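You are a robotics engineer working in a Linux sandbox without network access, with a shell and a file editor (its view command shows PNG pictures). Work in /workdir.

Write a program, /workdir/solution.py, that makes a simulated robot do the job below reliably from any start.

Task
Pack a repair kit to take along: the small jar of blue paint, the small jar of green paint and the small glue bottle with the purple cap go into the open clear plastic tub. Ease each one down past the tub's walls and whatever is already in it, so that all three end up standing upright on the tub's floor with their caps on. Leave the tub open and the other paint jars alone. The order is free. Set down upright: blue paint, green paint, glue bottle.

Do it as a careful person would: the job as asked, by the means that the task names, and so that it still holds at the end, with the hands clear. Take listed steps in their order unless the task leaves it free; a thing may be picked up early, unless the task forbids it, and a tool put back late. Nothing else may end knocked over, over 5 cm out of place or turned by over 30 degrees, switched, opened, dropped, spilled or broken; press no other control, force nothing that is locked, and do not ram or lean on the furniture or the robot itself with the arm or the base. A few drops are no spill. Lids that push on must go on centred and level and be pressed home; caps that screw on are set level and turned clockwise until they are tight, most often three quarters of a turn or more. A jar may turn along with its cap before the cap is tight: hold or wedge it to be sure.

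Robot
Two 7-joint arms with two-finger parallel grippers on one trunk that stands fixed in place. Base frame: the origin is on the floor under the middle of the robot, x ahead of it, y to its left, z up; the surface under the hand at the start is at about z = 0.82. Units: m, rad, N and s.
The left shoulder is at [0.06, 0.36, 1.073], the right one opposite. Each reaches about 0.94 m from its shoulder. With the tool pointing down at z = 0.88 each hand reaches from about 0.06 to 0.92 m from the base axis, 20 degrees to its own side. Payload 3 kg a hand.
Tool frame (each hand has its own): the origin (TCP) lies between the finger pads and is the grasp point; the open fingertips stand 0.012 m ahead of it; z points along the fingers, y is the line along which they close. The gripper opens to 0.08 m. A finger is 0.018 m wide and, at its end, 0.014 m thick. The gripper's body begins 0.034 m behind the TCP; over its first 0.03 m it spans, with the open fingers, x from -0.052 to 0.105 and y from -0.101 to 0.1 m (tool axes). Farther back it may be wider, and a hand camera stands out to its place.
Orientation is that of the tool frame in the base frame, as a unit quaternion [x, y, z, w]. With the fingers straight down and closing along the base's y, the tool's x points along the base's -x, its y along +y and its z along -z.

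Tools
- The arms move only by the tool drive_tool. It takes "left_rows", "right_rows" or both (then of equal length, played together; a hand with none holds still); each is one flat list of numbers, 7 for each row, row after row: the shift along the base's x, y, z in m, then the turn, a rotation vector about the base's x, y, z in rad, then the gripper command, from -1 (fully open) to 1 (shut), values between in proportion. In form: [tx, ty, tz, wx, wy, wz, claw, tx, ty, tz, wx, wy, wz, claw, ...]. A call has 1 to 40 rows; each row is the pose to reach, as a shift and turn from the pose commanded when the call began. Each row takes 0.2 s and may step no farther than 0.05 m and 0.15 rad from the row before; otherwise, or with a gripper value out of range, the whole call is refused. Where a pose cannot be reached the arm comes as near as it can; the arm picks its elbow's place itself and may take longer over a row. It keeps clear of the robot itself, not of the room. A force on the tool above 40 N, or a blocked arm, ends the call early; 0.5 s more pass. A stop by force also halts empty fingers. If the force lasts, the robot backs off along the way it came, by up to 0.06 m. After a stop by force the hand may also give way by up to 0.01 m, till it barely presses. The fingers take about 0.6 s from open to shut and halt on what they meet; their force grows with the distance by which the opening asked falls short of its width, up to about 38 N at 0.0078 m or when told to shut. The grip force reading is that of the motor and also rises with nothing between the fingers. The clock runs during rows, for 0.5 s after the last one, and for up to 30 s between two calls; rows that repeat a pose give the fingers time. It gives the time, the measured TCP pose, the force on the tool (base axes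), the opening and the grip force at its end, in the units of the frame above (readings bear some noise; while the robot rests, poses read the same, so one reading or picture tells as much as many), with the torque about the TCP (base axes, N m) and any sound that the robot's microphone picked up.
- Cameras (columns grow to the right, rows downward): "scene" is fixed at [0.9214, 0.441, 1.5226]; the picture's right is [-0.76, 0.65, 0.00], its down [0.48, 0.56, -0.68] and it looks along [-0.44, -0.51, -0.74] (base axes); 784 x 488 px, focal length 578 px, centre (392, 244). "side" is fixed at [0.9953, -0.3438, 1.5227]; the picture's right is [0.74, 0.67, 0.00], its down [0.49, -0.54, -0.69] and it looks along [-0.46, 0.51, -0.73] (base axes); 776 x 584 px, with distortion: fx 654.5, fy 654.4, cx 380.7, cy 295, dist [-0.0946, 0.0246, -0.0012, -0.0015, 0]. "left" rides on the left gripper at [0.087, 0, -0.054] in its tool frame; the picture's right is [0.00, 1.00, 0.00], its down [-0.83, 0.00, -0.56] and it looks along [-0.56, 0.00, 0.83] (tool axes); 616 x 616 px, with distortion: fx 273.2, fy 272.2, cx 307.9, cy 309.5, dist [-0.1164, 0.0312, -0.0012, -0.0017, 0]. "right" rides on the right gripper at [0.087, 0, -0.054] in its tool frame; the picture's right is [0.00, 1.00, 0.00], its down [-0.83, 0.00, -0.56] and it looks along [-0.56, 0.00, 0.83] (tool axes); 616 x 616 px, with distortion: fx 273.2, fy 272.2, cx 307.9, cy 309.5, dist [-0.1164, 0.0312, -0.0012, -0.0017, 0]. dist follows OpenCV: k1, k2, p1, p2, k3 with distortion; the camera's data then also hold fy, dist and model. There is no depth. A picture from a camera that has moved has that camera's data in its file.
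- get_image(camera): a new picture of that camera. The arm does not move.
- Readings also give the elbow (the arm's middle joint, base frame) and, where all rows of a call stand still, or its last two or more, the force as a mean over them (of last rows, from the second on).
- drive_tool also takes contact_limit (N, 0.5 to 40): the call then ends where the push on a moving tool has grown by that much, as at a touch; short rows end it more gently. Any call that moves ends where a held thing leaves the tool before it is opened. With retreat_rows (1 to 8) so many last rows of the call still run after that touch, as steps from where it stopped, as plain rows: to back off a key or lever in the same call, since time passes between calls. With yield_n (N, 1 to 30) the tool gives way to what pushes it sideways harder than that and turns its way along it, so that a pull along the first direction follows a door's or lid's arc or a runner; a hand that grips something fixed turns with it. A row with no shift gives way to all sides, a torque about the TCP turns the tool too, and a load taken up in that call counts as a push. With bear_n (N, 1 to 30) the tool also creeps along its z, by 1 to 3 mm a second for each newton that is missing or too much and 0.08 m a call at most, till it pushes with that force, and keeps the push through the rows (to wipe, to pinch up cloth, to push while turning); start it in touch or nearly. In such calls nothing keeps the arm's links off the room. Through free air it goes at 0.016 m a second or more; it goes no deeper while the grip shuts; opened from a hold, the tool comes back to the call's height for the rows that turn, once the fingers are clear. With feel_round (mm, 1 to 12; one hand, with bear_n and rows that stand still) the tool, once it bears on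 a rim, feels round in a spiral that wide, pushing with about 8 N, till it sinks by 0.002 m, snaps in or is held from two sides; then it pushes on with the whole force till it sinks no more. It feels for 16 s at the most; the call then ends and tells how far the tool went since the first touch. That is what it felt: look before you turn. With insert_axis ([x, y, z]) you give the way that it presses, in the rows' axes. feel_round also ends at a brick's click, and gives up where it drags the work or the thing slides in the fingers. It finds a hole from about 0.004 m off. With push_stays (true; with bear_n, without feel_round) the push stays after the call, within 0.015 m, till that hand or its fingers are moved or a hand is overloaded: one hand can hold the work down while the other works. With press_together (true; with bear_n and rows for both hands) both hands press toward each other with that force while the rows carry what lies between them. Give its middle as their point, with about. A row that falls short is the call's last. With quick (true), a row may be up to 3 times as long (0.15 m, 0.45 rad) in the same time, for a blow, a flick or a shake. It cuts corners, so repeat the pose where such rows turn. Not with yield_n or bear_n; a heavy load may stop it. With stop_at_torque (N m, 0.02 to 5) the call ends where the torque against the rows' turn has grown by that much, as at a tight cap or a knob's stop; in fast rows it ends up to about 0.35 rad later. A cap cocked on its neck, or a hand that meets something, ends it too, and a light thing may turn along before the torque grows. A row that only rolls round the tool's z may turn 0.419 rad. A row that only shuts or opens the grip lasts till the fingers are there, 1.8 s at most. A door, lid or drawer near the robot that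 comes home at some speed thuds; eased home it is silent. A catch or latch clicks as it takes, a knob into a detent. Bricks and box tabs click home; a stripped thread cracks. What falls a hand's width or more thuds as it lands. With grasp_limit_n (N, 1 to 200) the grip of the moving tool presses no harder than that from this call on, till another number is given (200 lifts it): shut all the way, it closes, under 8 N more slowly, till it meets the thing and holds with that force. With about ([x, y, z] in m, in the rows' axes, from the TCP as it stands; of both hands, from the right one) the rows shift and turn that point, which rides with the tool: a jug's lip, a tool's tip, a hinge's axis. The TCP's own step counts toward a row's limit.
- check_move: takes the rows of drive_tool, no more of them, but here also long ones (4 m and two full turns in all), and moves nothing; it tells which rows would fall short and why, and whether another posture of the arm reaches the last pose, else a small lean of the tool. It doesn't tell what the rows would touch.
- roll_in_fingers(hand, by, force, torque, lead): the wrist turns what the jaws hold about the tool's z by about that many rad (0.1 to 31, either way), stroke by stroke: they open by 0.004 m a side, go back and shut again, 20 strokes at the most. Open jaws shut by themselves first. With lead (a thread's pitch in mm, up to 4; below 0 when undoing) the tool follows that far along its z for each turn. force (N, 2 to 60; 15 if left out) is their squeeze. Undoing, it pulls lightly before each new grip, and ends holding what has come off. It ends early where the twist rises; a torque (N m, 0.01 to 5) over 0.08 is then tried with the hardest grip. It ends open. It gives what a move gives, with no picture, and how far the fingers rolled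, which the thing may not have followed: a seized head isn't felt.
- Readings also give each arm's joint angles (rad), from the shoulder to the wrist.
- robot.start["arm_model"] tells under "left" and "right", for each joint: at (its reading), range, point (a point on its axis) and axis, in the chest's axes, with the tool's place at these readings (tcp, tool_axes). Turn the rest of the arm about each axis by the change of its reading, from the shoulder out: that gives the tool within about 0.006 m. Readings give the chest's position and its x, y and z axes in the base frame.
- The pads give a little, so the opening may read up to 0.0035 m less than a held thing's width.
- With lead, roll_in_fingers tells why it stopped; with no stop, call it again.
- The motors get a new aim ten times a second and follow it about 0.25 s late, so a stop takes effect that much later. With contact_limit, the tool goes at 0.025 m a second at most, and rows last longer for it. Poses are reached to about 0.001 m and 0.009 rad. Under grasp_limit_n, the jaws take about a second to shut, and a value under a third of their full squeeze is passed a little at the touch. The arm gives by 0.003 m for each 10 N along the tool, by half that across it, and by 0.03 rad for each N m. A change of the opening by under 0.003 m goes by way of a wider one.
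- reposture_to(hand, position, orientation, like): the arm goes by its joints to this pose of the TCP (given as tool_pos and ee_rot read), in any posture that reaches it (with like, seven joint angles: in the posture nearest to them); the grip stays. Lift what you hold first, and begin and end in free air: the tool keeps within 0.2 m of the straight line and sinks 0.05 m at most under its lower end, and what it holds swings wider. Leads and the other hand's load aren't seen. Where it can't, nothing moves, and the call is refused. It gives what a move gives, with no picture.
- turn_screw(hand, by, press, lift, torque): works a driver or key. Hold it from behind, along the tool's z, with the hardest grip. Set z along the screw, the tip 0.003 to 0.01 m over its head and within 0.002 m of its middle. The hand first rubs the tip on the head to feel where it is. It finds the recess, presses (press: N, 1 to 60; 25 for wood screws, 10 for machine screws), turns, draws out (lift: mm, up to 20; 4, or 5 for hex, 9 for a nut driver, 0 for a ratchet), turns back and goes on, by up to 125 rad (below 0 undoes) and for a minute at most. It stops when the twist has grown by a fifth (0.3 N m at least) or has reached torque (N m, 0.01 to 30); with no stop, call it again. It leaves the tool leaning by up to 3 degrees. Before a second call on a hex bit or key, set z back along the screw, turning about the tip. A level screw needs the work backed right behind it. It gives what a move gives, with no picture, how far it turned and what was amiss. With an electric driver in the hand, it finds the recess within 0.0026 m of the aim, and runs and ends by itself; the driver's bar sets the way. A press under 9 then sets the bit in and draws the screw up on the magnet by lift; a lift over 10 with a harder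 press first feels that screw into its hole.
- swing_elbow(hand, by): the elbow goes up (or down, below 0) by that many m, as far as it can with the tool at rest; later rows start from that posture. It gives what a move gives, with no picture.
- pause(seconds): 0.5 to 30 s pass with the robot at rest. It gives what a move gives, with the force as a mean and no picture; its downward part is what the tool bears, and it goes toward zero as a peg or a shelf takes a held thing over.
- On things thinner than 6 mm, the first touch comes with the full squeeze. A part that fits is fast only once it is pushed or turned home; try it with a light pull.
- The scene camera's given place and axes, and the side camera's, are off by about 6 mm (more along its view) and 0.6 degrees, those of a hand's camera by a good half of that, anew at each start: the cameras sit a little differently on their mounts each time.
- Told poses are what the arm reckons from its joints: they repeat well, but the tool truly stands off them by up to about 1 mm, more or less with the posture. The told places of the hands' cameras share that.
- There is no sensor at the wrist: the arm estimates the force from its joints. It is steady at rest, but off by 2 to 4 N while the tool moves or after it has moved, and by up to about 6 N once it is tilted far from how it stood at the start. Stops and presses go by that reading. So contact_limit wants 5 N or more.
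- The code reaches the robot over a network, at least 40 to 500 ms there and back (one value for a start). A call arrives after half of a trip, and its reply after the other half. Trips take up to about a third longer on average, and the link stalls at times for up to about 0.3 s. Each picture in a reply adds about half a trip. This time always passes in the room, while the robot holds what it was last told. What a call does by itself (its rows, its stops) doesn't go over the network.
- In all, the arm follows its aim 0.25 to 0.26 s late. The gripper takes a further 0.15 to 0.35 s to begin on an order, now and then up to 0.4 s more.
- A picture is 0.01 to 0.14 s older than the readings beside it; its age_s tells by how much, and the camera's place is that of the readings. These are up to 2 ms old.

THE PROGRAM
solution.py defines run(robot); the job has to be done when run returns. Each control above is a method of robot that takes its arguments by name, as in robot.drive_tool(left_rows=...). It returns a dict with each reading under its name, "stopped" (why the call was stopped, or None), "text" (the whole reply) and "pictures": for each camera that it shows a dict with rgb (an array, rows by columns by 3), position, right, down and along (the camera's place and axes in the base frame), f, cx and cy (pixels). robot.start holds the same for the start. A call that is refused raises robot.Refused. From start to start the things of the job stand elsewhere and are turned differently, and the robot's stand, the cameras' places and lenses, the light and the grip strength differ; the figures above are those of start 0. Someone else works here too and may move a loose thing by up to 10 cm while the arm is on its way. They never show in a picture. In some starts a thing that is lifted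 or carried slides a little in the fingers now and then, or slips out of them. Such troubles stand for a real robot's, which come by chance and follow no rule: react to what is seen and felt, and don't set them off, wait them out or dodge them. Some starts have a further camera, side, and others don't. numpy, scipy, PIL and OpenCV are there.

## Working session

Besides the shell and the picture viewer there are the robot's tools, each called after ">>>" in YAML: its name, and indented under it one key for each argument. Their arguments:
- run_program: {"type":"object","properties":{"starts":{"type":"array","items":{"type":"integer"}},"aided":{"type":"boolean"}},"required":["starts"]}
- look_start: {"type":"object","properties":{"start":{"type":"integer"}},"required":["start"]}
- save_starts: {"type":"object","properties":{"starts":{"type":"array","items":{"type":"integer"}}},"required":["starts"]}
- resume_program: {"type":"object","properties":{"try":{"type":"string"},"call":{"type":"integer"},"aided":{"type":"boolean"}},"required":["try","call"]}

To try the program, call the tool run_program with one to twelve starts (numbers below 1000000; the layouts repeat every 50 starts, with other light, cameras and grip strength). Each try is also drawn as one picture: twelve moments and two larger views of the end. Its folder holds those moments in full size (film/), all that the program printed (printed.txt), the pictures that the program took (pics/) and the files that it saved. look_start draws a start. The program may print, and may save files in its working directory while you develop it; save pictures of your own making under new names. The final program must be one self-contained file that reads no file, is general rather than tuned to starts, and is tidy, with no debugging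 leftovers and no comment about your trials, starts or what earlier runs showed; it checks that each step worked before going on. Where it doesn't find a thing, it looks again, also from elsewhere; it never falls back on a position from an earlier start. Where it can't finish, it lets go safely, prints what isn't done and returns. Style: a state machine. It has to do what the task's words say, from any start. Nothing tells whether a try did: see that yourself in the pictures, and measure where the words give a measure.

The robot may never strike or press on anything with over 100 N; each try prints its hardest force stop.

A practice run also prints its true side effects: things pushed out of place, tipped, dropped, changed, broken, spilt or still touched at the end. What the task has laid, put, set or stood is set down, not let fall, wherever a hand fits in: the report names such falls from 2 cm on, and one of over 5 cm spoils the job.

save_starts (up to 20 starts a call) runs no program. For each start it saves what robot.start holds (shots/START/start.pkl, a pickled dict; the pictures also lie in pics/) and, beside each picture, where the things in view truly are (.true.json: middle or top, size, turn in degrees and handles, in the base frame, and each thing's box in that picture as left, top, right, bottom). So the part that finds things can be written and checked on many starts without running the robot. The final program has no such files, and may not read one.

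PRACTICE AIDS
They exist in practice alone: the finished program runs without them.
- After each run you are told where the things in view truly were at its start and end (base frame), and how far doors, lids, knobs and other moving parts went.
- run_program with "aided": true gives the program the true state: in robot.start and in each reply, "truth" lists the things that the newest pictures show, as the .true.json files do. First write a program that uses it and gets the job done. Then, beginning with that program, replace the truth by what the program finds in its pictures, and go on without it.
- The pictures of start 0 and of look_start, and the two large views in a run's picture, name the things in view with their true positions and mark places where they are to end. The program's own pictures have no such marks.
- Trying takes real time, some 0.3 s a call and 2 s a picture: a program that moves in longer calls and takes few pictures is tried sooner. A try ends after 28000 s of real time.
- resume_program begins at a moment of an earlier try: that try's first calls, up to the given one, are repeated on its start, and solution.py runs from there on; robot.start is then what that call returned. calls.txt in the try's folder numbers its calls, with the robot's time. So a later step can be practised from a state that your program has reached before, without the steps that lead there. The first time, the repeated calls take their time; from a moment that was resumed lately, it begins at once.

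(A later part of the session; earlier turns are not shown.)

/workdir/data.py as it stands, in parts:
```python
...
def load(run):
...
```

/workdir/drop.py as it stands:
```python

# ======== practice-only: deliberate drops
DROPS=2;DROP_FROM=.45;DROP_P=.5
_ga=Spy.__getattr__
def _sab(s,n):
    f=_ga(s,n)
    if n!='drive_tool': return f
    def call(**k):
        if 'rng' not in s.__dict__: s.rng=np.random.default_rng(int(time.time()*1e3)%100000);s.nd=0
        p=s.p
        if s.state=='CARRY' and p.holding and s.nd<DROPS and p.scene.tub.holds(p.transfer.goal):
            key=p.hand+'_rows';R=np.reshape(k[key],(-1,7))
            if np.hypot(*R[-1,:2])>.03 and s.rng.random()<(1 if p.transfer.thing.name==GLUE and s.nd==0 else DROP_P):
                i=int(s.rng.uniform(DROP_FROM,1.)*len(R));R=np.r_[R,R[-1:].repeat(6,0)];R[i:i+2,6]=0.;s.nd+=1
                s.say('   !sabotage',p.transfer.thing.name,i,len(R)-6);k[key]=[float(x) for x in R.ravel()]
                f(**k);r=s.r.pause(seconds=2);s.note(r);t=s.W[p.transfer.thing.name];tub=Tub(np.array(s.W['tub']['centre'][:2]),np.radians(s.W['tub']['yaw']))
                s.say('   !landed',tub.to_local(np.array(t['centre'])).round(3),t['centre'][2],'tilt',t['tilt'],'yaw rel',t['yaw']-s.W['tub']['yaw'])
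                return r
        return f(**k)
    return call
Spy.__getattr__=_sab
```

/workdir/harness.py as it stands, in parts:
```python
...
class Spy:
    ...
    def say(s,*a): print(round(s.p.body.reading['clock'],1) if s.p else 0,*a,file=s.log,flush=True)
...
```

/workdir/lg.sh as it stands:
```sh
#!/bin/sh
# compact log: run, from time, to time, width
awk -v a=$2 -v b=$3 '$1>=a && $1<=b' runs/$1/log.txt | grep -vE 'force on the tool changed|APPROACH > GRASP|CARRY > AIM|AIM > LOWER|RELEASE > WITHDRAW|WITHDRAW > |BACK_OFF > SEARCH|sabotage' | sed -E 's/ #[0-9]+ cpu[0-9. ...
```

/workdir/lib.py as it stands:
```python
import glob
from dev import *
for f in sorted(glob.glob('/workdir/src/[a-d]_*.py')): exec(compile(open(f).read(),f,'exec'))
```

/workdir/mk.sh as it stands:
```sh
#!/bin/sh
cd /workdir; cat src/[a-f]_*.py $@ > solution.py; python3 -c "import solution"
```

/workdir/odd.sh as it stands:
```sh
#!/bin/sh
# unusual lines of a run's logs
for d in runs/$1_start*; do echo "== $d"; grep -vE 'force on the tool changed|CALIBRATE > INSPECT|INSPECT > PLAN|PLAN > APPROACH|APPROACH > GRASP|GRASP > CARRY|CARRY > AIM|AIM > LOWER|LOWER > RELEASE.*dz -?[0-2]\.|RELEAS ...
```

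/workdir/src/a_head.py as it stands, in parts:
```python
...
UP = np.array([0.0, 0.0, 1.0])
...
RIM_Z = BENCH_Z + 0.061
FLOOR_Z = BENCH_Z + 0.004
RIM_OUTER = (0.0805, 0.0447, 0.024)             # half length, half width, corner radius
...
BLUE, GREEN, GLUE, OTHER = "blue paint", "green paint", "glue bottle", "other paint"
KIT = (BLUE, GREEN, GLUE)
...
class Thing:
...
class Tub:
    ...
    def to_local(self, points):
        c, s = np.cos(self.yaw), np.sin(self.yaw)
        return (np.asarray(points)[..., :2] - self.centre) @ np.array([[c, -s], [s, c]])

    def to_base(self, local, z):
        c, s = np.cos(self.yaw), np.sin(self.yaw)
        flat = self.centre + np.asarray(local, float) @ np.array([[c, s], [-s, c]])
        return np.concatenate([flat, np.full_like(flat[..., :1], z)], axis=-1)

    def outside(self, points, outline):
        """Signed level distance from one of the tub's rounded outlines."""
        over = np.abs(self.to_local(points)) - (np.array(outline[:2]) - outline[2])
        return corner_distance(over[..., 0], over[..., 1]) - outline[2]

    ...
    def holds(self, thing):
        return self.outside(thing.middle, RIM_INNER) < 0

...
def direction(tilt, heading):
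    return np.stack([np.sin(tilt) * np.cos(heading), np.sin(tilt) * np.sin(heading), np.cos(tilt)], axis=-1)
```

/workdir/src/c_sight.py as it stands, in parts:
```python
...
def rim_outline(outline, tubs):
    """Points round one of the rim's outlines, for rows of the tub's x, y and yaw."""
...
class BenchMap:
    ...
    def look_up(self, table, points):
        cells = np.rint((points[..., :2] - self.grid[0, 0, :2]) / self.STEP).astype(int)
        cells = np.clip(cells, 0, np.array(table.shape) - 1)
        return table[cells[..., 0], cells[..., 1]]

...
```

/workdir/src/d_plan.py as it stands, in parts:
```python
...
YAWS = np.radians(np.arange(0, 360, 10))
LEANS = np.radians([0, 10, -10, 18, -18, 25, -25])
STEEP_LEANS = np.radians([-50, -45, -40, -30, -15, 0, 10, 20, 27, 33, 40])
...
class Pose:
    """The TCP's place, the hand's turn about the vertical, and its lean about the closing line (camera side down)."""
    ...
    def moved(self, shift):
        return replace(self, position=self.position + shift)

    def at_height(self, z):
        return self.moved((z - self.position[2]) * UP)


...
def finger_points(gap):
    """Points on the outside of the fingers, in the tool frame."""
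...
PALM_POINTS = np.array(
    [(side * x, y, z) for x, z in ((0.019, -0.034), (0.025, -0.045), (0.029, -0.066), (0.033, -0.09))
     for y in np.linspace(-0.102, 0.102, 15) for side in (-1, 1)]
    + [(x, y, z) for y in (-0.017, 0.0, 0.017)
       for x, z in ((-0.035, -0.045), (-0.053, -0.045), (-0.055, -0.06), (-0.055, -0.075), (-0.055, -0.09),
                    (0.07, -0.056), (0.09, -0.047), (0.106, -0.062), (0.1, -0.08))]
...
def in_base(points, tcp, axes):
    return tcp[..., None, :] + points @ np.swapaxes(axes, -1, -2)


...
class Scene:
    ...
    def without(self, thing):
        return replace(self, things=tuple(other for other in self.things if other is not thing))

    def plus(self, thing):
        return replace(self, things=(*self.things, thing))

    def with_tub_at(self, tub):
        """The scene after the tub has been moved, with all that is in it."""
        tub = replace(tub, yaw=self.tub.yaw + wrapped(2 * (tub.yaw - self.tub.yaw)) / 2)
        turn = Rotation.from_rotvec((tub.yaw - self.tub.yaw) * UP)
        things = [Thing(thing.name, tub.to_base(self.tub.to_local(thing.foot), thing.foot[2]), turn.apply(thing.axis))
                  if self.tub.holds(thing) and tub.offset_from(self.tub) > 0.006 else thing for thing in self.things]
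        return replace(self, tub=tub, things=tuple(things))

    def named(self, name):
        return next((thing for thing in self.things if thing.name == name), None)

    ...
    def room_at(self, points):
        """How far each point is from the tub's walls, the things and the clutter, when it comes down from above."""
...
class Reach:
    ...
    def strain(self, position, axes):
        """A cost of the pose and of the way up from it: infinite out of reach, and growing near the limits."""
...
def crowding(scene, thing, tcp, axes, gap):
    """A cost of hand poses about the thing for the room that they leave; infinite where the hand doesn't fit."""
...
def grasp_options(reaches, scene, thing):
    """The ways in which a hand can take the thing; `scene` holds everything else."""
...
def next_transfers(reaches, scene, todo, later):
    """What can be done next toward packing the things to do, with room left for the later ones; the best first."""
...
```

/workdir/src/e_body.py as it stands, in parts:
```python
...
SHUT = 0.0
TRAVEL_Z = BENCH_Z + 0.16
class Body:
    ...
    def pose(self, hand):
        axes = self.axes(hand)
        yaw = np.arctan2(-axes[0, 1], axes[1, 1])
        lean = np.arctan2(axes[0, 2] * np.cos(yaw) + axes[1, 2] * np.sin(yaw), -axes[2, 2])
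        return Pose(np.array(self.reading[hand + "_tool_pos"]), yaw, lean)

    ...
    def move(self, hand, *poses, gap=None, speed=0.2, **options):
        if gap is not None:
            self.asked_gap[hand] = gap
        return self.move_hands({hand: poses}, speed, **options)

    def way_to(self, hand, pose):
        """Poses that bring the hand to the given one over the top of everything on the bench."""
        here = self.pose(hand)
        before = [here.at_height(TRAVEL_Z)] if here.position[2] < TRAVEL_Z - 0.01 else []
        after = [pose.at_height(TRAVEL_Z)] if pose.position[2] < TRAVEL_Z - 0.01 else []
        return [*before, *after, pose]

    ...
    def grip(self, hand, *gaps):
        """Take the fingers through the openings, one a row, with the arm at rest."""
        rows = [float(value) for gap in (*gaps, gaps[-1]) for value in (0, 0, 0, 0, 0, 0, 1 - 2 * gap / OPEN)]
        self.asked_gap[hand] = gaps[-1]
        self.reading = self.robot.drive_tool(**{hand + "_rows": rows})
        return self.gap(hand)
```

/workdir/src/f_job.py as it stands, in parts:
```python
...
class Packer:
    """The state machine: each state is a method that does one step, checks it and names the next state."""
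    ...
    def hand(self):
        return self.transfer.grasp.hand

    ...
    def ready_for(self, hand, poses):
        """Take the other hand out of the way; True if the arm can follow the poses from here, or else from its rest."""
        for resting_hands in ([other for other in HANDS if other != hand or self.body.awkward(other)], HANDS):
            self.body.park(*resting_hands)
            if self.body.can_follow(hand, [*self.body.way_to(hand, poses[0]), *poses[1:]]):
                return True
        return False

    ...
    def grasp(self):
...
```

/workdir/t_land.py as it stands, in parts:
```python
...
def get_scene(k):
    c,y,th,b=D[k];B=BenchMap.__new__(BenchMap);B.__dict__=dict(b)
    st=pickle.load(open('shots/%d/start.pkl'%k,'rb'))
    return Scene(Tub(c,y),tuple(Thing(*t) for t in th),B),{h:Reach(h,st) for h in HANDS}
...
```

```bash
cd /workdir && ./odd.sh 032 130 | sed -E 's/ #[0-9]+ cpu[0-9.]+//; s/ oth\[[^]]*\]//; s/SEARCH > INSPECT.*/SEARCH > INSPECT/' | grep -v "BACK_OFF > SEARCH"
```

```text
== runs/032_start68
29.8    !belief tub [-45.  33.] turn 0
45.1 AIM > FOLLOW_TUB 
52.0 FOLLOW_TUB > CARRY tub[0.785 0.014]121 gre[ 0.799 -0.129] glu[ 0.76  -0.228]
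70.6    !belief tub [-45.  -2.] turn 24
90.2 AIM > FOLLOW_TUB 
97.6 FOLLOW_TUB > PUT_ASIDE tub[0.781 0.016]121 glu[ 0.76  -0.228] blu[0.763 0.051]
97.6 PUT_ASIDE > CARRY 
115.6 WITHDRAW > PLAN 
142.3    !moved tub [0.783, 0.014, 0.85] -> [0.782, 0.013, 0.85] yaw -60.0 tilt 0
150.6    !belief tub [-14.  20.] turn 13
172.3 AIM > FOLLOW_TUB 
178.9 FOLLOW_TUB > CARRY tub[0.782 0.012]120 blu[0.761 0.05 ] gre[0.781 0.012]
== runs/032_start69
32.8    !belief tub [-13.   6.] turn 7
49.2 AIM > FOLLOW_TUB 
58.6 FOLLOW_TUB > CARRY tub[0.758 0.053]24 gre[ 0.799 -0.181] glu[ 0.759 -0.281]
80.3    !belief tub [-39.   2.] turn -2
102.6 AIM > FOLLOW_TUB 
111.9 FOLLOW_TUB > CARRY tub[0.758 0.052]23 glu[ 0.759 -0.281] blu[0.758 0.054]
133.2    !belief other [25.  2.] turn 0
== runs/032_start70
32.5    !belief tub [-25.   5.] turn -12
49.4 AIM > FOLLOW_TUB 
57.8 FOLLOW_TUB > CARRY tub[0.699 0.01 ]84 gre[ 0.8   -0.179] glu[ 0.761 -0.279]
76.9    !belief tub [ 8. 42.] turn -21
97.9 AIM > FOLLOW_TUB 
106.1 FOLLOW_TUB > CARRY tub[0.7   0.011]84 glu[ 0.761 -0.279] blu[0.7  0.01]
117.7    !moved tub [0.7, 0.01, 0.85] -> [0.701, 0.009, 0.85] yaw -96.0 tilt 0
125.8    !belief tub [44. 17.] turn -36
143.3 AIM > FOLLOW_TUB 
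151.3 FOLLOW_TUB > CARRY tub[0.7   0.011]85 blu[0.7   0.011] gre[ 0.695 -0.031]
== runs/032_start71
27.9    !belief other [-1. 31.] turn 0
63.2    !belief tub [  2. -15.] turn -8
84.3 AIM > FOLLOW_TUB 
91.0 FOLLOW_TUB > CARRY tub[ 0.708 -0.02 ]174 glu[ 0.76 -0.23] blu[ 0.707 -0.02 ]
107.8    !belief tub [ 10. -80.] turn 18
110.9 APPROACH > BACK_OFF 
118.0 SEARCH > INSPECT
== runs/032_start72
28.3    !belief tub [-42.  -1.] turn 2
42.8 AIM > FOLLOW_TUB 
49.5 FOLLOW_TUB > CARRY tub[0.722 0.074]69 gre[ 0.7  -0.13] glu[ 0.66 -0.23]
65.9    !belief other [-75.   3.] turn 0
98.8    !belief tub [-74. -15.] turn -14
102.6 APPROACH > BACK_OFF 
109.4 SEARCH > INSPECT
== runs/032_start73
35.4    !belief other [-29. -36.] turn 0
41.1 APPROACH > BACK_OFF 
58.5 SEARCH > INSPECT
102.3    !belief thing [ -8. -15.] turn 0
107.3 APPROACH > BACK_OFF 
118.2 SEARCH > INSPECT
161.7    !belief other [-87.   6.] turn 0
178.2    stop stopped in row 9 (right hand): the held thing left the tool; the comma [0.7097, -0.2294, 0.9903] [0.2, 0.9, 1.4] 0.0
181.7 CARRY > BACK_OFF 
190.2 SEARCH > INSPECT
247.1 WITHDRAW > PLAN 
```

```bash
cd /workdir && cat > t_moved.py <<'E'
import pickle,glob,numpy as np
n=0;names=set()
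for f in sorted(glob.glob('runs/0[123]*_start*/shots.pkl')):
    try: S=pickle.load(open(f,'rb'))
    except Exception: continue
    W={};rep=set();any_=False
    for s in S:
        if not isinstance(s[4],list): continue
        for t in s[4]:
            any_=True;k=t['name'];c=np.array(t.get('centre',t.get('top',[0,0,0])));names.add(k)
            if k in W and np.linalg.norm(c-W[k])>.008 and not any(w in k for w in('blue','green','glue')) and k not in rep: print(f[5:-10],k,W[k],c,s[3]);rep.add(k)
            W[k]=c
    n+=any_
print(n,names)
E
python3 t_moved.py | cut -c1-400
cat > t_tubmoved.py <<'E'
from t_land import *
def trial(seed):
    rng=np.random.default_rng(seed);key=sorted(D)[rng.integers(len(D))];sc,reaches=get_scene(key)
    while True:
        d=direction(np.pi/2,rng.uniform(0,6.28))*rng.uniform(.03,.1)
        new=sc.with_tub_at(Tub(sc.tub.centre+d[:2],sc.tub.yaw+rng.normal(0,.2)));rim=rim_outline(RIM_OUTER,[np.r_[new.tub.centre,new.tub.yaw]])[0]
        if rim[:,0].min()>sc.bench.front-.02 and all(new.tub.outside(t.foot,RIM_OUTER)>.025 for t in sc.things): break
    sc=new;s=f'{seed} L{key} tub{sc.tub.centre.round(3)}{np.degrees(sc.tub.yaw):.0f} near {min(sc.tub.outside(t.foot,RIM_OUTER) for t in sc.things):.3f} '
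    for step in range(7):
        todo=[t for t in map(sc.named,KIT) if not sc.tub.holds(t)]
        if not todo: return True,step,s
        t=next(next_transfers(reaches,sc,todo,[]),None)
        if t is None: break
        s+=f'[{t.thing.name[:3]} {t.grasp.hand[0]} c{t.cost:.0f} {sc.tub.to_local(t.goal.foot).round(3)}]';sc=sc.without(t.thing).plus(t.goal)
    return False,step,s
if __name__=='__main__':
    with Pool(2) as p: R=p.map(trial,range(int(sys.argv[1]),int(sys.argv[1])+int(sys.argv[2])))
    for ok,n,s in R:
        if not ok: print(s)
    print('solved',sum(r[0] for r in R),'of',len(R),'steps',np.bincount([r[1] for r in R if r[0]]))
E
time python3 t_tubmoved.py 0 60
```

```text
010_start10 barrier post [ 1.084 -0.072  0.832] [ 1.078 -0.022  0.832] APPROACH
010_start5 barrier post [ 1.084 -0.072  0.832] [ 1.078 -0.022  0.832] APPROACH
010_start8 barrier post [ 1.084 -0.072  0.832] [ 1.078 -0.022  0.832] RELEASE
011_start1 barrier rail [1.122 0.125 0.825] [1.154 0.14  0.825] APPROACH
011_start10 barrier rail [1.072 0.125 0.825] [1.104 0.14  0.825] AIM
011_start11 barrier rail [1.122 0.125 0.825] [1.154 0.14  0.825] APPROACH
011_start12 barrier rail [1.022 0.075 0.825] [1.054 0.09  0.825] INSPECT
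011_start5 barrier post [ 1.084 -0.072  0.832] [ 1.078 -0.022  0.832] INSPECT
011_start6 barrier rail [1.072 0.175 0.825] [1.104 0.19  0.825] INSPECT
011_start7 barrier rail [1.122 0.125 0.825] [1.154 0.14  0.825] APPROACH
011_start7 barrier post [ 1.134 -0.072  0.832] [ 1.128 -0.022  0.832] AIM
011_start9 barrier rail [1.122 0.125 0.825] [1.154 0.14  0.825] APPROACH
013_start13 barrier rail [1.072 0.125 0.825] [1.104 0.14  0.825] AIM
013_start13 barrier post [ 1.084 -0.072  0.832] [ 1.078 -0.022  0.832] AIM
013_start14 barrier rail [1.122 0.125 0.825] [1.154 0.14  0.825] APPROACH
013_start15 barrier rail [1.122 0.175 0.825] [1.154 0.19  0.825] APPROACH
013_start16 barrier post [1.028 0.028 0.832] [ 1.034 -0.022  0.832] APPROACH
013_start17 barrier post [1.078 0.028 0.832] [ 1.084 -0.022  0.832] INSPECT
013_start18 barrier rail [1.122 0.125 0.825] [1.154 0.14  0.825] APPROACH
013_start18 barrier post [ 1.128 -0.022  0.832] [ 1.134 -0.072  0.832] APPROACH
013_start19 barrier rail [1.122 0.075 0.825] [1.154 0.09  0.825] APPROACH
013_start20 barrier rail [1.122 0.075 0.825] [1.154 0.09  0.825] APPROACH
014_start16 barrier post [1.028 0.028 0.832] [ 1.034 -0.022  0.832] AIM
014_start25 barrier post [ 1.028 -0.072  0.832] [ 1.034 -0.122  0.832] APPROACH
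014_start26 barrier rail [1.122 0.125 0.825] [1.154 0.14  0.825] APPROACH
014_start27 barrier post [ 1.078 -0.022  0.832] [ 1.084 -0.072  0.832] APPROACH
014_start29 barrier post [ 1.128 -0.022  0.832] [ 1.134 -0.072  0.832] APPROACH
014_start7 barrier rail [1.122 0.125 0.825] [1.154 0.14  0.825] APPROACH
014_start7 barrier post [ 1.134 -0.072  0.832] [ 1.128 -0.022  0.832] APPROACH
022_start12 barrier rail [1.022 0.075 0.825] [1.054 0.09  0.825] WITHDRAW
022_start16 barrier post [1.028 0.028 0.832] [ 1.034 -0.022  0.832] WITHDRAW
023_start16 barrier post [1.028 0.028 0.832] [ 1.034 -0.022  0.832] WITHDRAW
023_start16 carry box [0.729 0.076 0.824] [0.729 0.071 0.929] TIP_OUT
023_start16 storage tub [0.729 0.076 0.851] [0.729 0.074 0.955] TIP_OUT
029_start51 barrier rail [1.122 0.125 0.825] [1.154 0.14  0.825] APPROACH
029_start55 barrier post [ 1.084 -0.072  0.832] [ 1.078 -0.022  0.832] AIM
029_start57 barrier rail [1.122 0.125 0.825] [1.154 0.14  0.825] APPROACH
030_start60 barrier post [ 1.078 -0.022  0.832] [ 1.084 -0.072  0.832] APPROACH
030_start60 barrier rail [1.072 0.125 0.825] [1.104 0.14  0.825] LOOK_ROUND
030_start61 barrier rail [1.122 0.125 0.825] [1.154 0.14  0.825] APPROACH
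030_start62 barrier rail [1.022 0.075 0.825] [1.054 0.09  0.825] WITHDRAW
030_start63 barrier rail [1.072 0.125 0.825] [1.104 0.14  0.825] LOOK_ROUND
030_start63 barrier post [ 1.078 -0.022  0.832] [ 1.084 -0.072  0.832] APPROACH
030_start64 barrier rail [1.122 0.125 0.825] [1.154 0.14  0.825] APPROACH
030_start65 barrier rail [1.122 0.175 0.825] [1.154 0.19  0.825] APPROACH
030_start65 barrier post [ 1.134 -0.022  0.832] [1.128 0.028 0.832] APPROACH
030_start66 barrier post [1.028 0.028 0.832] [ 1.034 -0.022  0.832] WITHDRAW
030_start66 barrier rail [1.022 0.175 0.825] [1.054 0.19  0.825] APPROACH
030_start67 barrier post [1.078 0.028 0.832] [ 1.084 -0.022  0.832] INSPECT
030_start67 barrier rail [1.072 0.175 0.825] [1.104 0.19  0.825] WITHDRAW
032_start68 barrier rail [1.122 0.125 0.825] [1.154 0.14  0.825] APPROACH
032_start68 barrier post [ 1.128 -0.022  0.832] [ 1.134 -0.072  0.832] APPROACH
032_start69 barrier rail [1.122 0.075 0.825] [1.154 0.09  0.825] APPROACH
032_start70 barrier rail [1.122 0.075 0.825] [1.154 0.09  0.825] APPROACH
032_start71 barrier rail [1.122 0.125 0.825] [1.154 0.14  0.825] APPROACH
032_start71 barrier post [ 1.134 -0.072  0.832] [ 1.128 -0.022  0.832] AIM
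032_start73 barrier rail [1.072 0.125 0.825] [1.104 0.14  0.825] WITHDRAW
61 {'primer spray button', 'cutting mat', 'mixing cup', 'moss green paint pot', 'pencil', 'slate blue paint pot', 'pigment dish', 'sanding block', 'super glue cap', 'height gauge', 'storage tub', 'slate blue pot lid', 'offcut tin', 'red paint brush', 'lid', 'brown paint dish', 'scouring sponge', 'primer can', 'weathered model barrier', 'moss green pot lid', 'barrier rail', 'height gauge head', 'ba
solved 60 of 60 steps [ 0  0  0 55  4  1]
real	0m43.820s
user	1m20.599s
sys	0m2.173s
```

```bash
cd /workdir && cat > move2.py <<'E'

# ======== practice-only: the robot itself moves a thing or the tub, and the program keeps its old belief
_plan=Packer.plan
def shove(self,hand,pick,place,opening,grips):
    b=self.body;up=.012*UP
    if not self.ready_for(hand,[pick,pick.moved(up),place]): return False
    b.move(hand,*b.way_to(hand,pick.moved(.06*UP)),gap=opening);b.move(hand,pick,speed=.05,contact_limit=8);b.grip(hand,*grips,SHUT)
    b.move(hand,pick.moved(up),place.moved(up),speed=.06);b.move(hand,place,speed=.02,contact_limit=6);b.grip(hand,opening)
    b.move(hand,b.pose(hand).at_height(TRAVEL_Z),speed=.06);return True
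def _plan2(self):
    s=self.body.robot
    if 'mrng' not in s.__dict__: s.mrng=np.random.default_rng(int(time.time()*1e3)%100000);s.nm=0;s.last=None;s.tubs=0
    rng=s.mrng;sc=self.scene;todo=[t for t in map(sc.named,KIT) if t and not sc.tub.holds(t)]
    if todo and s.nm<3 and s.last!=len(self.set_down):
        s.nm+=1;s.last=len(self.set_down);kind='tub' if not s.tubs and rng.random()<.4 else 'thing';s.state='TIP_OUT'
        for _ in range(300):
            d=direction(np.pi/2,rng.uniform(0,6.28))*rng.uniform(.06,.1)
            if kind=='tub':
                new=sc.with_tub_at(Tub(sc.tub.centre+d[:2],sc.tub.yaw));rim=rim_outline(RIM_OUTER,[np.r_[new.tub.centre,new.tub.yaw]])[0]
                if rim[:,0].min()<sc.bench.front-.015 or sc.bench.look_up(sc.bench.clear,rim).min()<.01 or any(new.tub.outside(t.foot,RIM_OUTER)<.03 for t in sc.things if not sc.tub.holds(t)): continue
                O=[(re.strain(p.position,p.axes)+re.strain(p.position+d,p.axes),h,p) for h,re in self.body.reach.items() for x in(0,.02,-.02) for y in(-1,1) for f in(0,np.pi) for l in(0,.3,-.3) for p in[Pose(sc.tub.to_base([x,.041*y],RIM_Z-.004),sc.tub.yaw+f,l)] if sc.room_at(in_base(np.r_[finger_points(.02),PALM_POINTS],p.position,p.axes)).min()>.002]
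                c,h,p=min(O,key=lambda o:o[0],default=(np.inf,0,0))
                if np.isfinite(c) and shove(self,h,p,p.moved(d),.02,(.015,.01,.005)): s.tubs+=1;break
            else:
                t=todo[0];rest=sc.without(t);m=replace(t,foot=t.foot+d)
                if sc.tub.holds(m) or m.foot[0]<sc.bench.front+.02 or min(rest.room_at(t.foot+f*d+.01*UP) for f in(.3,.6,1))<.025: continue
                if sc.bench.look_up(sc.bench.openness,m.foot)>.03 and rng.random()<.8: continue
                O=[g for g in grasp_options(self.body.reach,rest,t) if np.isfinite(self.body.reach[g.hand].strain(g.pose.position+d,g.pose.axes)+crowding(rest,m,g.pose.position+d,g.pose.axes,g.opening))]
                if O and shove(self,O[0].hand,O[0].pose,O[0].pose.moved(d),O[0].opening,np.arange(O[0].opening-.005,O[0].width-.008,-.005)): break
        else: d=0*d
        s.state='PLAN';s.say('   !shoved',kind,(d*1e3).round()[:2])
    return _plan(self)
Packer.plan=_plan2
E
./mk.sh harness.py move2.py
```

```text
(no output)
```

>>> run_program:
  starts: [74,75,76,77,78,79]
  aided: true

```text
start 74: the program ran to its end; ended at 229 s after 135 calls; force stops 0; side effects: carry box was pushed out of place; picture: runs/033_start74/film.png
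truly, at the start (base frame, m): slate blue paint pot middle [0.75, 0.3, 0.845], turned -90.0 degrees; carry box top [0.654, 0.162, 0.824], turned 18.0 degrees; moss green paint pot middle [0.75, -0.08, 0.845], turned -90.0 degrees; super glue bottle middle [0.71, -0.18, 0.862], turned -90.0 degrees; super glue cap middle [0.71, -0.18, 0.892], turned -90.0 degrees; storage tub middle [0.654, 0.162, 0.85], turned 18.0 degrees; moss green pot lid middle [0.75, -0.08, 0.868], turned -90.0 degrees; yellow ochre pot lid middle [0.71, 0.4, 0.868], turned -90.0 degrees; slate blue pot lid middle [0.75, 0.3, 0.868], turned -90.0 degrees; yellow ochre paint pot middle [0.71, 0.4, 0.845], turned -90.0 degrees; pigment dish middle [0.9, -0.19, 0.826], turned -90.0 degrees
truly, at the end (base frame, m): slate blue paint pot middle [0.673, 0.076, 0.849], turned -121.0 degrees; carry box top [0.675, 0.074, 0.824], turned 18.0 degrees; moss green paint pot middle [0.713, 0.087, 0.849], turned -40.0 degrees; super glue bottle middle [0.635, 0.061, 0.866], turned -59.0 degrees; yellow ochre pot lid middle [0.71, 0.4, 0.868], turned -90.0 degrees; yellow ochre paint pot middle [0.71, 0.4, 0.845], turned -90.0 degrees; lid middle [0.73, -0.45, 0.833], turned -90.0 degrees
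truly, parts that move: primer spray button slides from 0 (shut) to 3 (open) mm: -0 at the start, -0 to -0 on the way, -0 at the end
All three stand in the tub.

start 75: the program ran to its end; ended at 259 s after 137 calls; force stops 0; side effects: carry box was pushed out of place; picture: runs/033_start75/film.png
truly, at the start (base frame, m): slate blue paint pot middle [0.7, 0.2, 0.845], turned -90.0 degrees; carry box top [0.711, -0.039, 0.824], turned 31.0 degrees; moss green paint pot middle [0.7, -0.18, 0.845], turned -90.0 degrees; super glue bottle middle [0.66, -0.28, 0.862], turned -90.0 degrees; super glue cap middle [0.66, -0.28, 0.892], turned -90.0 degrees; slate blue pot lid middle [0.7, 0.2, 0.868], turned -90.0 degrees; yellow ochre pot lid middle [0.66, 0.3, 0.868], turned -90.0 degrees; yellow ochre paint pot middle [0.66, 0.3, 0.845], turned -90.0 degrees; moss green pot lid middle [0.7, -0.18, 0.868], turned -90.0 degrees; lid middle [0.68, -0.55, 0.833], turned -90.0 degrees; storage tub middle [0.711, -0.039, 0.85], turned 31.0 degrees; primer spray button middle [0.88, -0.585, 0.972], slid to -0.0 (shut 0.0, open 0.003); pigment dish middle [0.85, -0.29, 0.826], turned -90.0 degrees
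truly, at the end (base frame, m): slate blue paint pot middle [0.73, 0.057, 0.849], turned -110.0 degrees; carry box top [0.729, 0.058, 0.824], turned 31.0 degrees; moss green paint pot middle [0.693, 0.036, 0.849], turned -69.0 degrees; super glue bottle middle [0.765, 0.081, 0.866], turned -61.0 degrees; lid middle [0.68, -0.55, 0.833], turned -90.0 degrees; yellow ochre pot lid middle [0.66, 0.3, 0.868], turned -90.0 degrees; yellow ochre paint pot middle [0.66, 0.3, 0.845], turned -90.0 degrees
truly, parts that move: primer spray button slides from 0 (shut) to 3 (open) mm: -0 at the start, -0 to -0 on the way, -0 at the end; height gauge head slides from 0 (shut) to 95 (open) mm: 60 at the start, 60 to 60 on the way, 60 at the end
All three stand in the tub.

start 76: the program ran to its end; ended at 247 s after 139 calls; force stops 0; side effects: none; picture: runs/033_start76/film.png
truly, at the start (base frame, m): slate blue paint pot middle [0.8, 0.25, 0.845], turned -90.0 degrees; carry box top [0.781, 0.105, 0.824], turned 19.0 degrees; moss green paint pot middle [0.8, -0.13, 0.845], turned -90.0 degrees; super glue bottle middle [0.76, -0.23, 0.862], turned -90.0 degrees; super glue cap middle [0.76, -0.23, 0.892], turned -90.0 degrees; yellow ochre pot lid middle [0.76, 0.35, 0.868], turned -90.0 degrees; yellow ochre paint pot middle [0.76, 0.35, 0.845], turned -90.0 degrees; slate blue pot lid middle [0.8, 0.25, 0.868], turned -90.0 degrees; moss green pot lid middle [0.8, -0.13, 0.868], turned -90.0 degrees; storage tub middle [0.781, 0.105, 0.85], turned 19.0 degrees; lid middle [0.78, -0.5, 0.833], turned -90.0 degrees
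truly, at the end (base frame, m): slate blue paint pot middle [0.819, 0.118, 0.849], turned -60.0 degrees; carry box top [0.781, 0.106, 0.824], turned 18.0 degrees; moss green paint pot middle [0.78, 0.106, 0.849], turned -90.0 degrees; super glue bottle middle [0.741, 0.091, 0.866], turned -40.0 degrees; yellow ochre pot lid middle [0.76, 0.35, 0.868], turned -90.0 degrees; lid middle [0.78, -0.5, 0.833], turned -90.0 degrees; yellow ochre paint pot middle [0.76, 0.35, 0.845], turned -90.0 degrees
truly, parts that move: primer spray button slides from 0 (shut) to 3 (open) mm: -0 at the start, -0 to -0 on the way, -0 at the end
All three stand in the tub.

start 77: the program ran to its end; ended at 238 s after 130 calls; force stops 0; side effects: carry box was pushed out of place; picture: runs/033_start77/film.png
truly, at the start (base frame, m): slate blue paint pot middle [0.75, 0.25, 0.845], turned -90.0 degrees; carry box top [0.763, 0.012, 0.824], turned 22.0 degrees; moss green paint pot middle [0.75, -0.13, 0.845], turned -90.0 degrees; super glue bottle middle [0.71, -0.23, 0.862], turned -90.0 degrees; super glue cap middle [0.71, -0.23, 0.892], turned -90.0 degrees; yellow ochre pot lid middle [0.71, 0.35, 0.868], turned -90.0 degrees; slate blue pot lid middle [0.75, 0.25, 0.868], turned -90.0 degrees; moss green pot lid middle [0.75, -0.13, 0.868], turned -90.0 degrees; yellow ochre paint pot middle [0.71, 0.35, 0.845], turned -90.0 degrees; storage tub middle [0.763, 0.012, 0.85], turned 22.0 degrees
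truly, at the end (base frame, m): slate blue paint pot middle [0.837, -0.004, 0.851], turned -109.0 degrees; carry box top [0.834, -0.004, 0.826], turned 22.0 degrees; moss green paint pot middle [0.794, -0.018, 0.85], turned -89.0 degrees; super glue bottle middle [0.661, -0.189, 0.862], turned -90.0 degrees; yellow ochre pot lid middle [0.71, 0.35, 0.868], turned -90.0 degrees; lid middle [0.73, -0.5, 0.833], turned -90.0 degrees; yellow ochre paint pot middle [0.71, 0.35, 0.845], turned -90.0 degrees; super glue cap middle [0.661, -0.189, 0.892], turned -90.0 degrees
truly, parts that move: primer spray button slides from 0 (shut) to 3 (open) mm: -0 at the start, -0 to -0 on the way, -0 at the end; height gauge head slides from 0 (shut) to 95 (open) mm: 60 at the start, 60 to 60 on the way, 60 at the end
Not set down upright in the tub: glue bottle

start 78: the program ran to its end; ended at 214 s after 131 calls; force stops 0; side effects: carry box was pushed out of place; picture: runs/033_start78/film.png
truly, at the start (base frame, m): slate blue paint pot middle [0.75, 0.25, 0.845], turned -90.0 degrees; carry box top [0.697, 0.064, 0.824], turned 33.0 degrees; moss green paint pot middle [0.75, -0.13, 0.845], turned -90.0 degrees; super glue bottle middle [0.71, -0.23, 0.862], turned -90.0 degrees; super glue cap middle [0.71, -0.23, 0.892], turned -90.0 degrees; yellow ochre pot lid middle [0.71, 0.35, 0.868], turned -90.0 degrees; slate blue pot lid middle [0.75, 0.25, 0.868], turned -90.0 degrees; moss green pot lid middle [0.75, -0.13, 0.868], turned -90.0 degrees; yellow ochre paint pot middle [0.71, 0.35, 0.845], turned -90.0 degrees; storage tub middle [0.697, 0.064, 0.85], turned 33.0 degrees
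truly, at the end (base frame, m): slate blue paint pot middle [0.752, 0.062, 0.849], turned -79.0 degrees; carry box top [0.788, 0.083, 0.824], turned 32.0 degrees; moss green paint pot middle [0.826, 0.109, 0.849], turned -10.0 degrees; super glue bottle middle [0.789, 0.085, 0.866], turned -60.0 degrees; yellow ochre pot lid middle [0.71, 0.35, 0.868], turned -90.0 degrees; lid middle [0.73, -0.5, 0.833], turned -90.0 degrees; yellow ochre paint pot middle [0.71, 0.35, 0.845], turned -90.0 degrees
truly, parts that move: primer spray button slides from 0 (shut) to 3 (open) mm: -0 at the start, -0 to -0 on the way, -0 at the end
All three stand in the tub.

start 79: the program ran to its end; ended at 323 s after 175 calls; force stops 0; side effects: none; picture: runs/033_start79/film.png
truly, at the start (base frame, m): slate blue paint pot middle [0.8, 0.25, 0.845], turned -90.0 degrees; carry box top [0.798, -0.006, 0.824], turned 46.0 degrees; moss green paint pot middle [0.8, -0.13, 0.845], turned -90.0 degrees; super glue bottle middle [0.76, -0.23, 0.862], turned -90.0 degrees; super glue cap middle [0.76, -0.23, 0.892], turned -90.0 degrees; yellow ochre pot lid middle [0.76, 0.35, 0.868], turned -90.0 degrees; slate blue pot lid middle [0.8, 0.25, 0.868], turned -90.0 degrees; yellow ochre paint pot middle [0.76, 0.35, 0.845], turned -90.0 degrees; moss green pot lid middle [0.8, -0.13, 0.868], turned -90.0 degrees; lid middle [0.78, -0.5, 0.833], turned -90.0 degrees; storage tub middle [0.798, -0.006, 0.85], turned 46.0 degrees; pigment dish middle [0.95, -0.24, 0.826], turned -90.0 degrees; primer spray button middle [0.98, -0.535, 0.972], slid to -0.0 (shut 0.0, open 0.003)
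truly, at the end (base frame, m): slate blue paint pot middle [0.795, -0.003, 0.849], turned -37.0 degrees; carry box top [0.796, -0.006, 0.824], turned 44.0 degrees; moss green paint pot middle [0.767, -0.032, 0.849], turned -81.0 degrees; super glue bottle middle [0.826, 0.028, 0.866], turned -30.0 degrees; yellow ochre pot lid middle [0.76, 0.35, 0.868], turned -90.0 degrees; lid middle [0.78, -0.5, 0.833], turned -90.0 degrees; yellow ochre paint pot middle [0.76, 0.35, 0.845], turned -90.0 degrees
truly, parts that move: primer spray button slides from 0 (shut) to 3 (open) mm: -0 at the start, -0 to -0 on the way, -0 at the end
All three stand in the tub.
```

```bash
cd /workdir; ./odd.sh 033 130 | sed -E 's/ #[0-9]+ cpu[0-9.]+//; s/ oth\[[^]]*\]//; s/SEARCH > INSPECT.*/SEARCH > INSPECT/' | grep -vE "BACK_OFF > SEARCH|APPROACH > BACK|SEARCH > INSPECT|AIM > FOLLOW" | grep -v '!moved' | cut -c1-110; ./lg.sh 033_start77 170 240 170
```

```text
== runs/033_start74
49.5    !shoved tub [ 20. -87.]
74.8 FOLLOW_TUB > CARRY tub[0.674 0.074]18 gre[ 0.748 -0.082] glu[ 0.709 -0.181]
113.3    !shoved thing [10. 81.]
177.3    !shoved thing [ 62. -17.]
== runs/033_start75
54.9    !shoved thing [ 79. -21.]
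142.4    !shoved tub [20. 95.]
164.6 FOLLOW_TUB > CARRY tub[0.73  0.057]31 glu[ 0.661 -0.281] blu[0.731 0.056]
201.6    !shoved thing [-70. -58.]
== runs/033_start76
46.7    !shoved thing [ 88. -34.]
121.4    !shoved thing [85. 20.]
190.4    !shoved thing [-50. -79.]
== runs/033_start77
50.0    !shoved thing [99. -6.]
131.7    !shoved tub [ 69. -18.]
152.6 FOLLOW_TUB > PUT_ASIDE tub[ 0.832 -0.004]22 glu[ 0.711 -0.229] blu[ 0.837 -0.004]
152.6 PUT_ASIDE > CARRY 
171.7 WITHDRAW > PLAN 
218.7    !shoved thing [-48.  40.]
218.7 PLAN > SEARCH 
== runs/033_start78
44.3    !shoved tub [92. 19.]
65.8 FOLLOW_TUB > CARRY tub[0.789 0.085]32 gre[ 0.749 -0.129] glu[ 0.71  -0.229]
99.9    !shoved thing [-43. -49.]
166.1    !shoved thing [-20.  59.]
== runs/033_start79
53.3    !shoved thing [ 16. -65.]
91.1    stop stopped in row 8 (left hand): the held thing left the tool; the comman [0.8158, 0.1867, 0.9564] [
93.6 CARRY > BACK_OFF 
140.5 WITHDRAW > PLAN 
195.6    !shoved thing [ 38. -92.]
264.1    !shoved thing [ 22. -77.]
171.7 PLAN > APPROACH green right c101.8 h.048 open.052 pick[22. 10.] place[22. 10.] goal[.793 -.02 .824] tilt0
181.3 GRASP > CARRY gap .0308 dz -.0 in hand None
192.5 LOWER > RELEASE gap .0308 dz 1.2 in hand [3. . 27.]
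200.2 INSPECT > PLAN tub[.832 -.004]22 glu[.71 -.229] blu[.837 -.003] gre[.794 -.018]
218.7 !shoved thing [-48. 40.]
218.7 PLAN > SEARCH 
224.9 SEARCH > INSPECT tub[.831 -.003]21 blu[.836 -.003] gre[.794 -.019] glu[.661 -.189]
232.1 INSPECT > PLAN tub[.832 -.004]22 blu[.837 -.004] gre[.793 -.018] glu[.661 -.189]
232.1 PLAN > FINISH 
237.7 FINISH > END 
237.7 END {'blue': ([.837, -.004, .851], 2), 'green': ([.794, -.018, .85], 2), 'glue': ([.661, -.189, .862], 0), 'other': ([.71, .35, .845], 0), 'tub': ([.833, -.004, .85
```

```bash
cd /workdir && sed -i 's/^LEANS = np.radians(\[0, 10, -10, 18, -18, 25, -25\])/LEANS = np.radians([0, 10, -10, 18, -18, 25, -25, 33, -33])/' src/d_plan.py && cat > t_77.py <<'E'
from t_land import *
sc,reaches=get_scene(27);sc=replace(sc,tub=Tub(np.array([.832,-.004]),np.radians(22)))
sc=sc.without(sc.named(BLUE)).without(sc.named(GREEN)).plus(Thing(BLUE,np.array([.837,-.004,FLOOR_Z]),UP)).plus(Thing(GREEN,np.array([.793,-.018,FLOOR_Z]),UP))
t0=time.time()
for t in itertools.islice(next_transfers(reaches,sc,[sc.named(GLUE)],[]),3): print(t.grasp.hand,t.cost,np.degrees([t.grasp.pose.yaw,t.grasp.pose.lean,t.place.yaw,t.place.lean]).round(),t.goal.foot.round(3),time.time()-t0)
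E
python3 t_77.py; cat > t_nom.py <<'E'
from t_land import *
def trial(key):
    sc,reaches=get_scene(key);s=f'L{key} ';T=[]
    for step in range(6):
        todo=[t for t in map(sc.named,KIT) if not sc.tub.holds(t)]
        if not todo: break
        t0=time.process_time();t=next(next_transfers(reaches,sc,todo,[]),None);T.append(time.process_time()-t0)
        s+=f'[{t.thing.name[:3]} c{t.cost:.0f} {np.degrees(t.place.lean):.0f}]';sc=sc.without(t.thing).plus(t.goal)
    return step,max(T),s
if __name__=='__main__':
    with Pool(2) as p: R=p.map(trial,sorted(D))
    print([r[0] for r in R],max(r[1] for r in R));print(*[r[2] for r in R if '33]' in r[2] or '25]' in r[2]],sep='\n')
E
python3 t_nom.py
```

```text
left 4.458826529716028 [322.  33. 342.  33.] [0.871 0.012 0.824] 0.07819771766662598
right 5.118186269113981 [32. 33. 22. 33.] [0.871 0.012 0.824] 0.07854580879211426
right 7.534021533776772 [322. -33. 202. -33.] [0.871 0.012 0.824] 0.07863807678222656
[3, 3, 3, 3, 3, 3, 3, 3, 3, 3, 3, 3, 3, 3, 3, 3, 3, 3, 3, 3, 3, 3, 3, 3, 3, 3, 3, 3, 3, 3] 2.372576347
L6 [blu c5 -0][gre c5 10][glu c2 25]
L11 [blu c7 10][gre c6 10][glu c2 25]
L15 [blu c7 -0][gre c7 25][glu c1 18]
L19 [blu c3 -0][gre c3 -0][glu c2 25]
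L26 [blu c7 10][gre c5 10][glu c2 25]
L29 [blu c5 18][gre c4 10][glu c2 25]
```

```bash
cd /workdir && echo "DROPS=4;DROP_FROM=.25;DROP_P=.6" > drop4.py && ./mk.sh harness.py drop.py drop4.py
```

```text
(no output)
```

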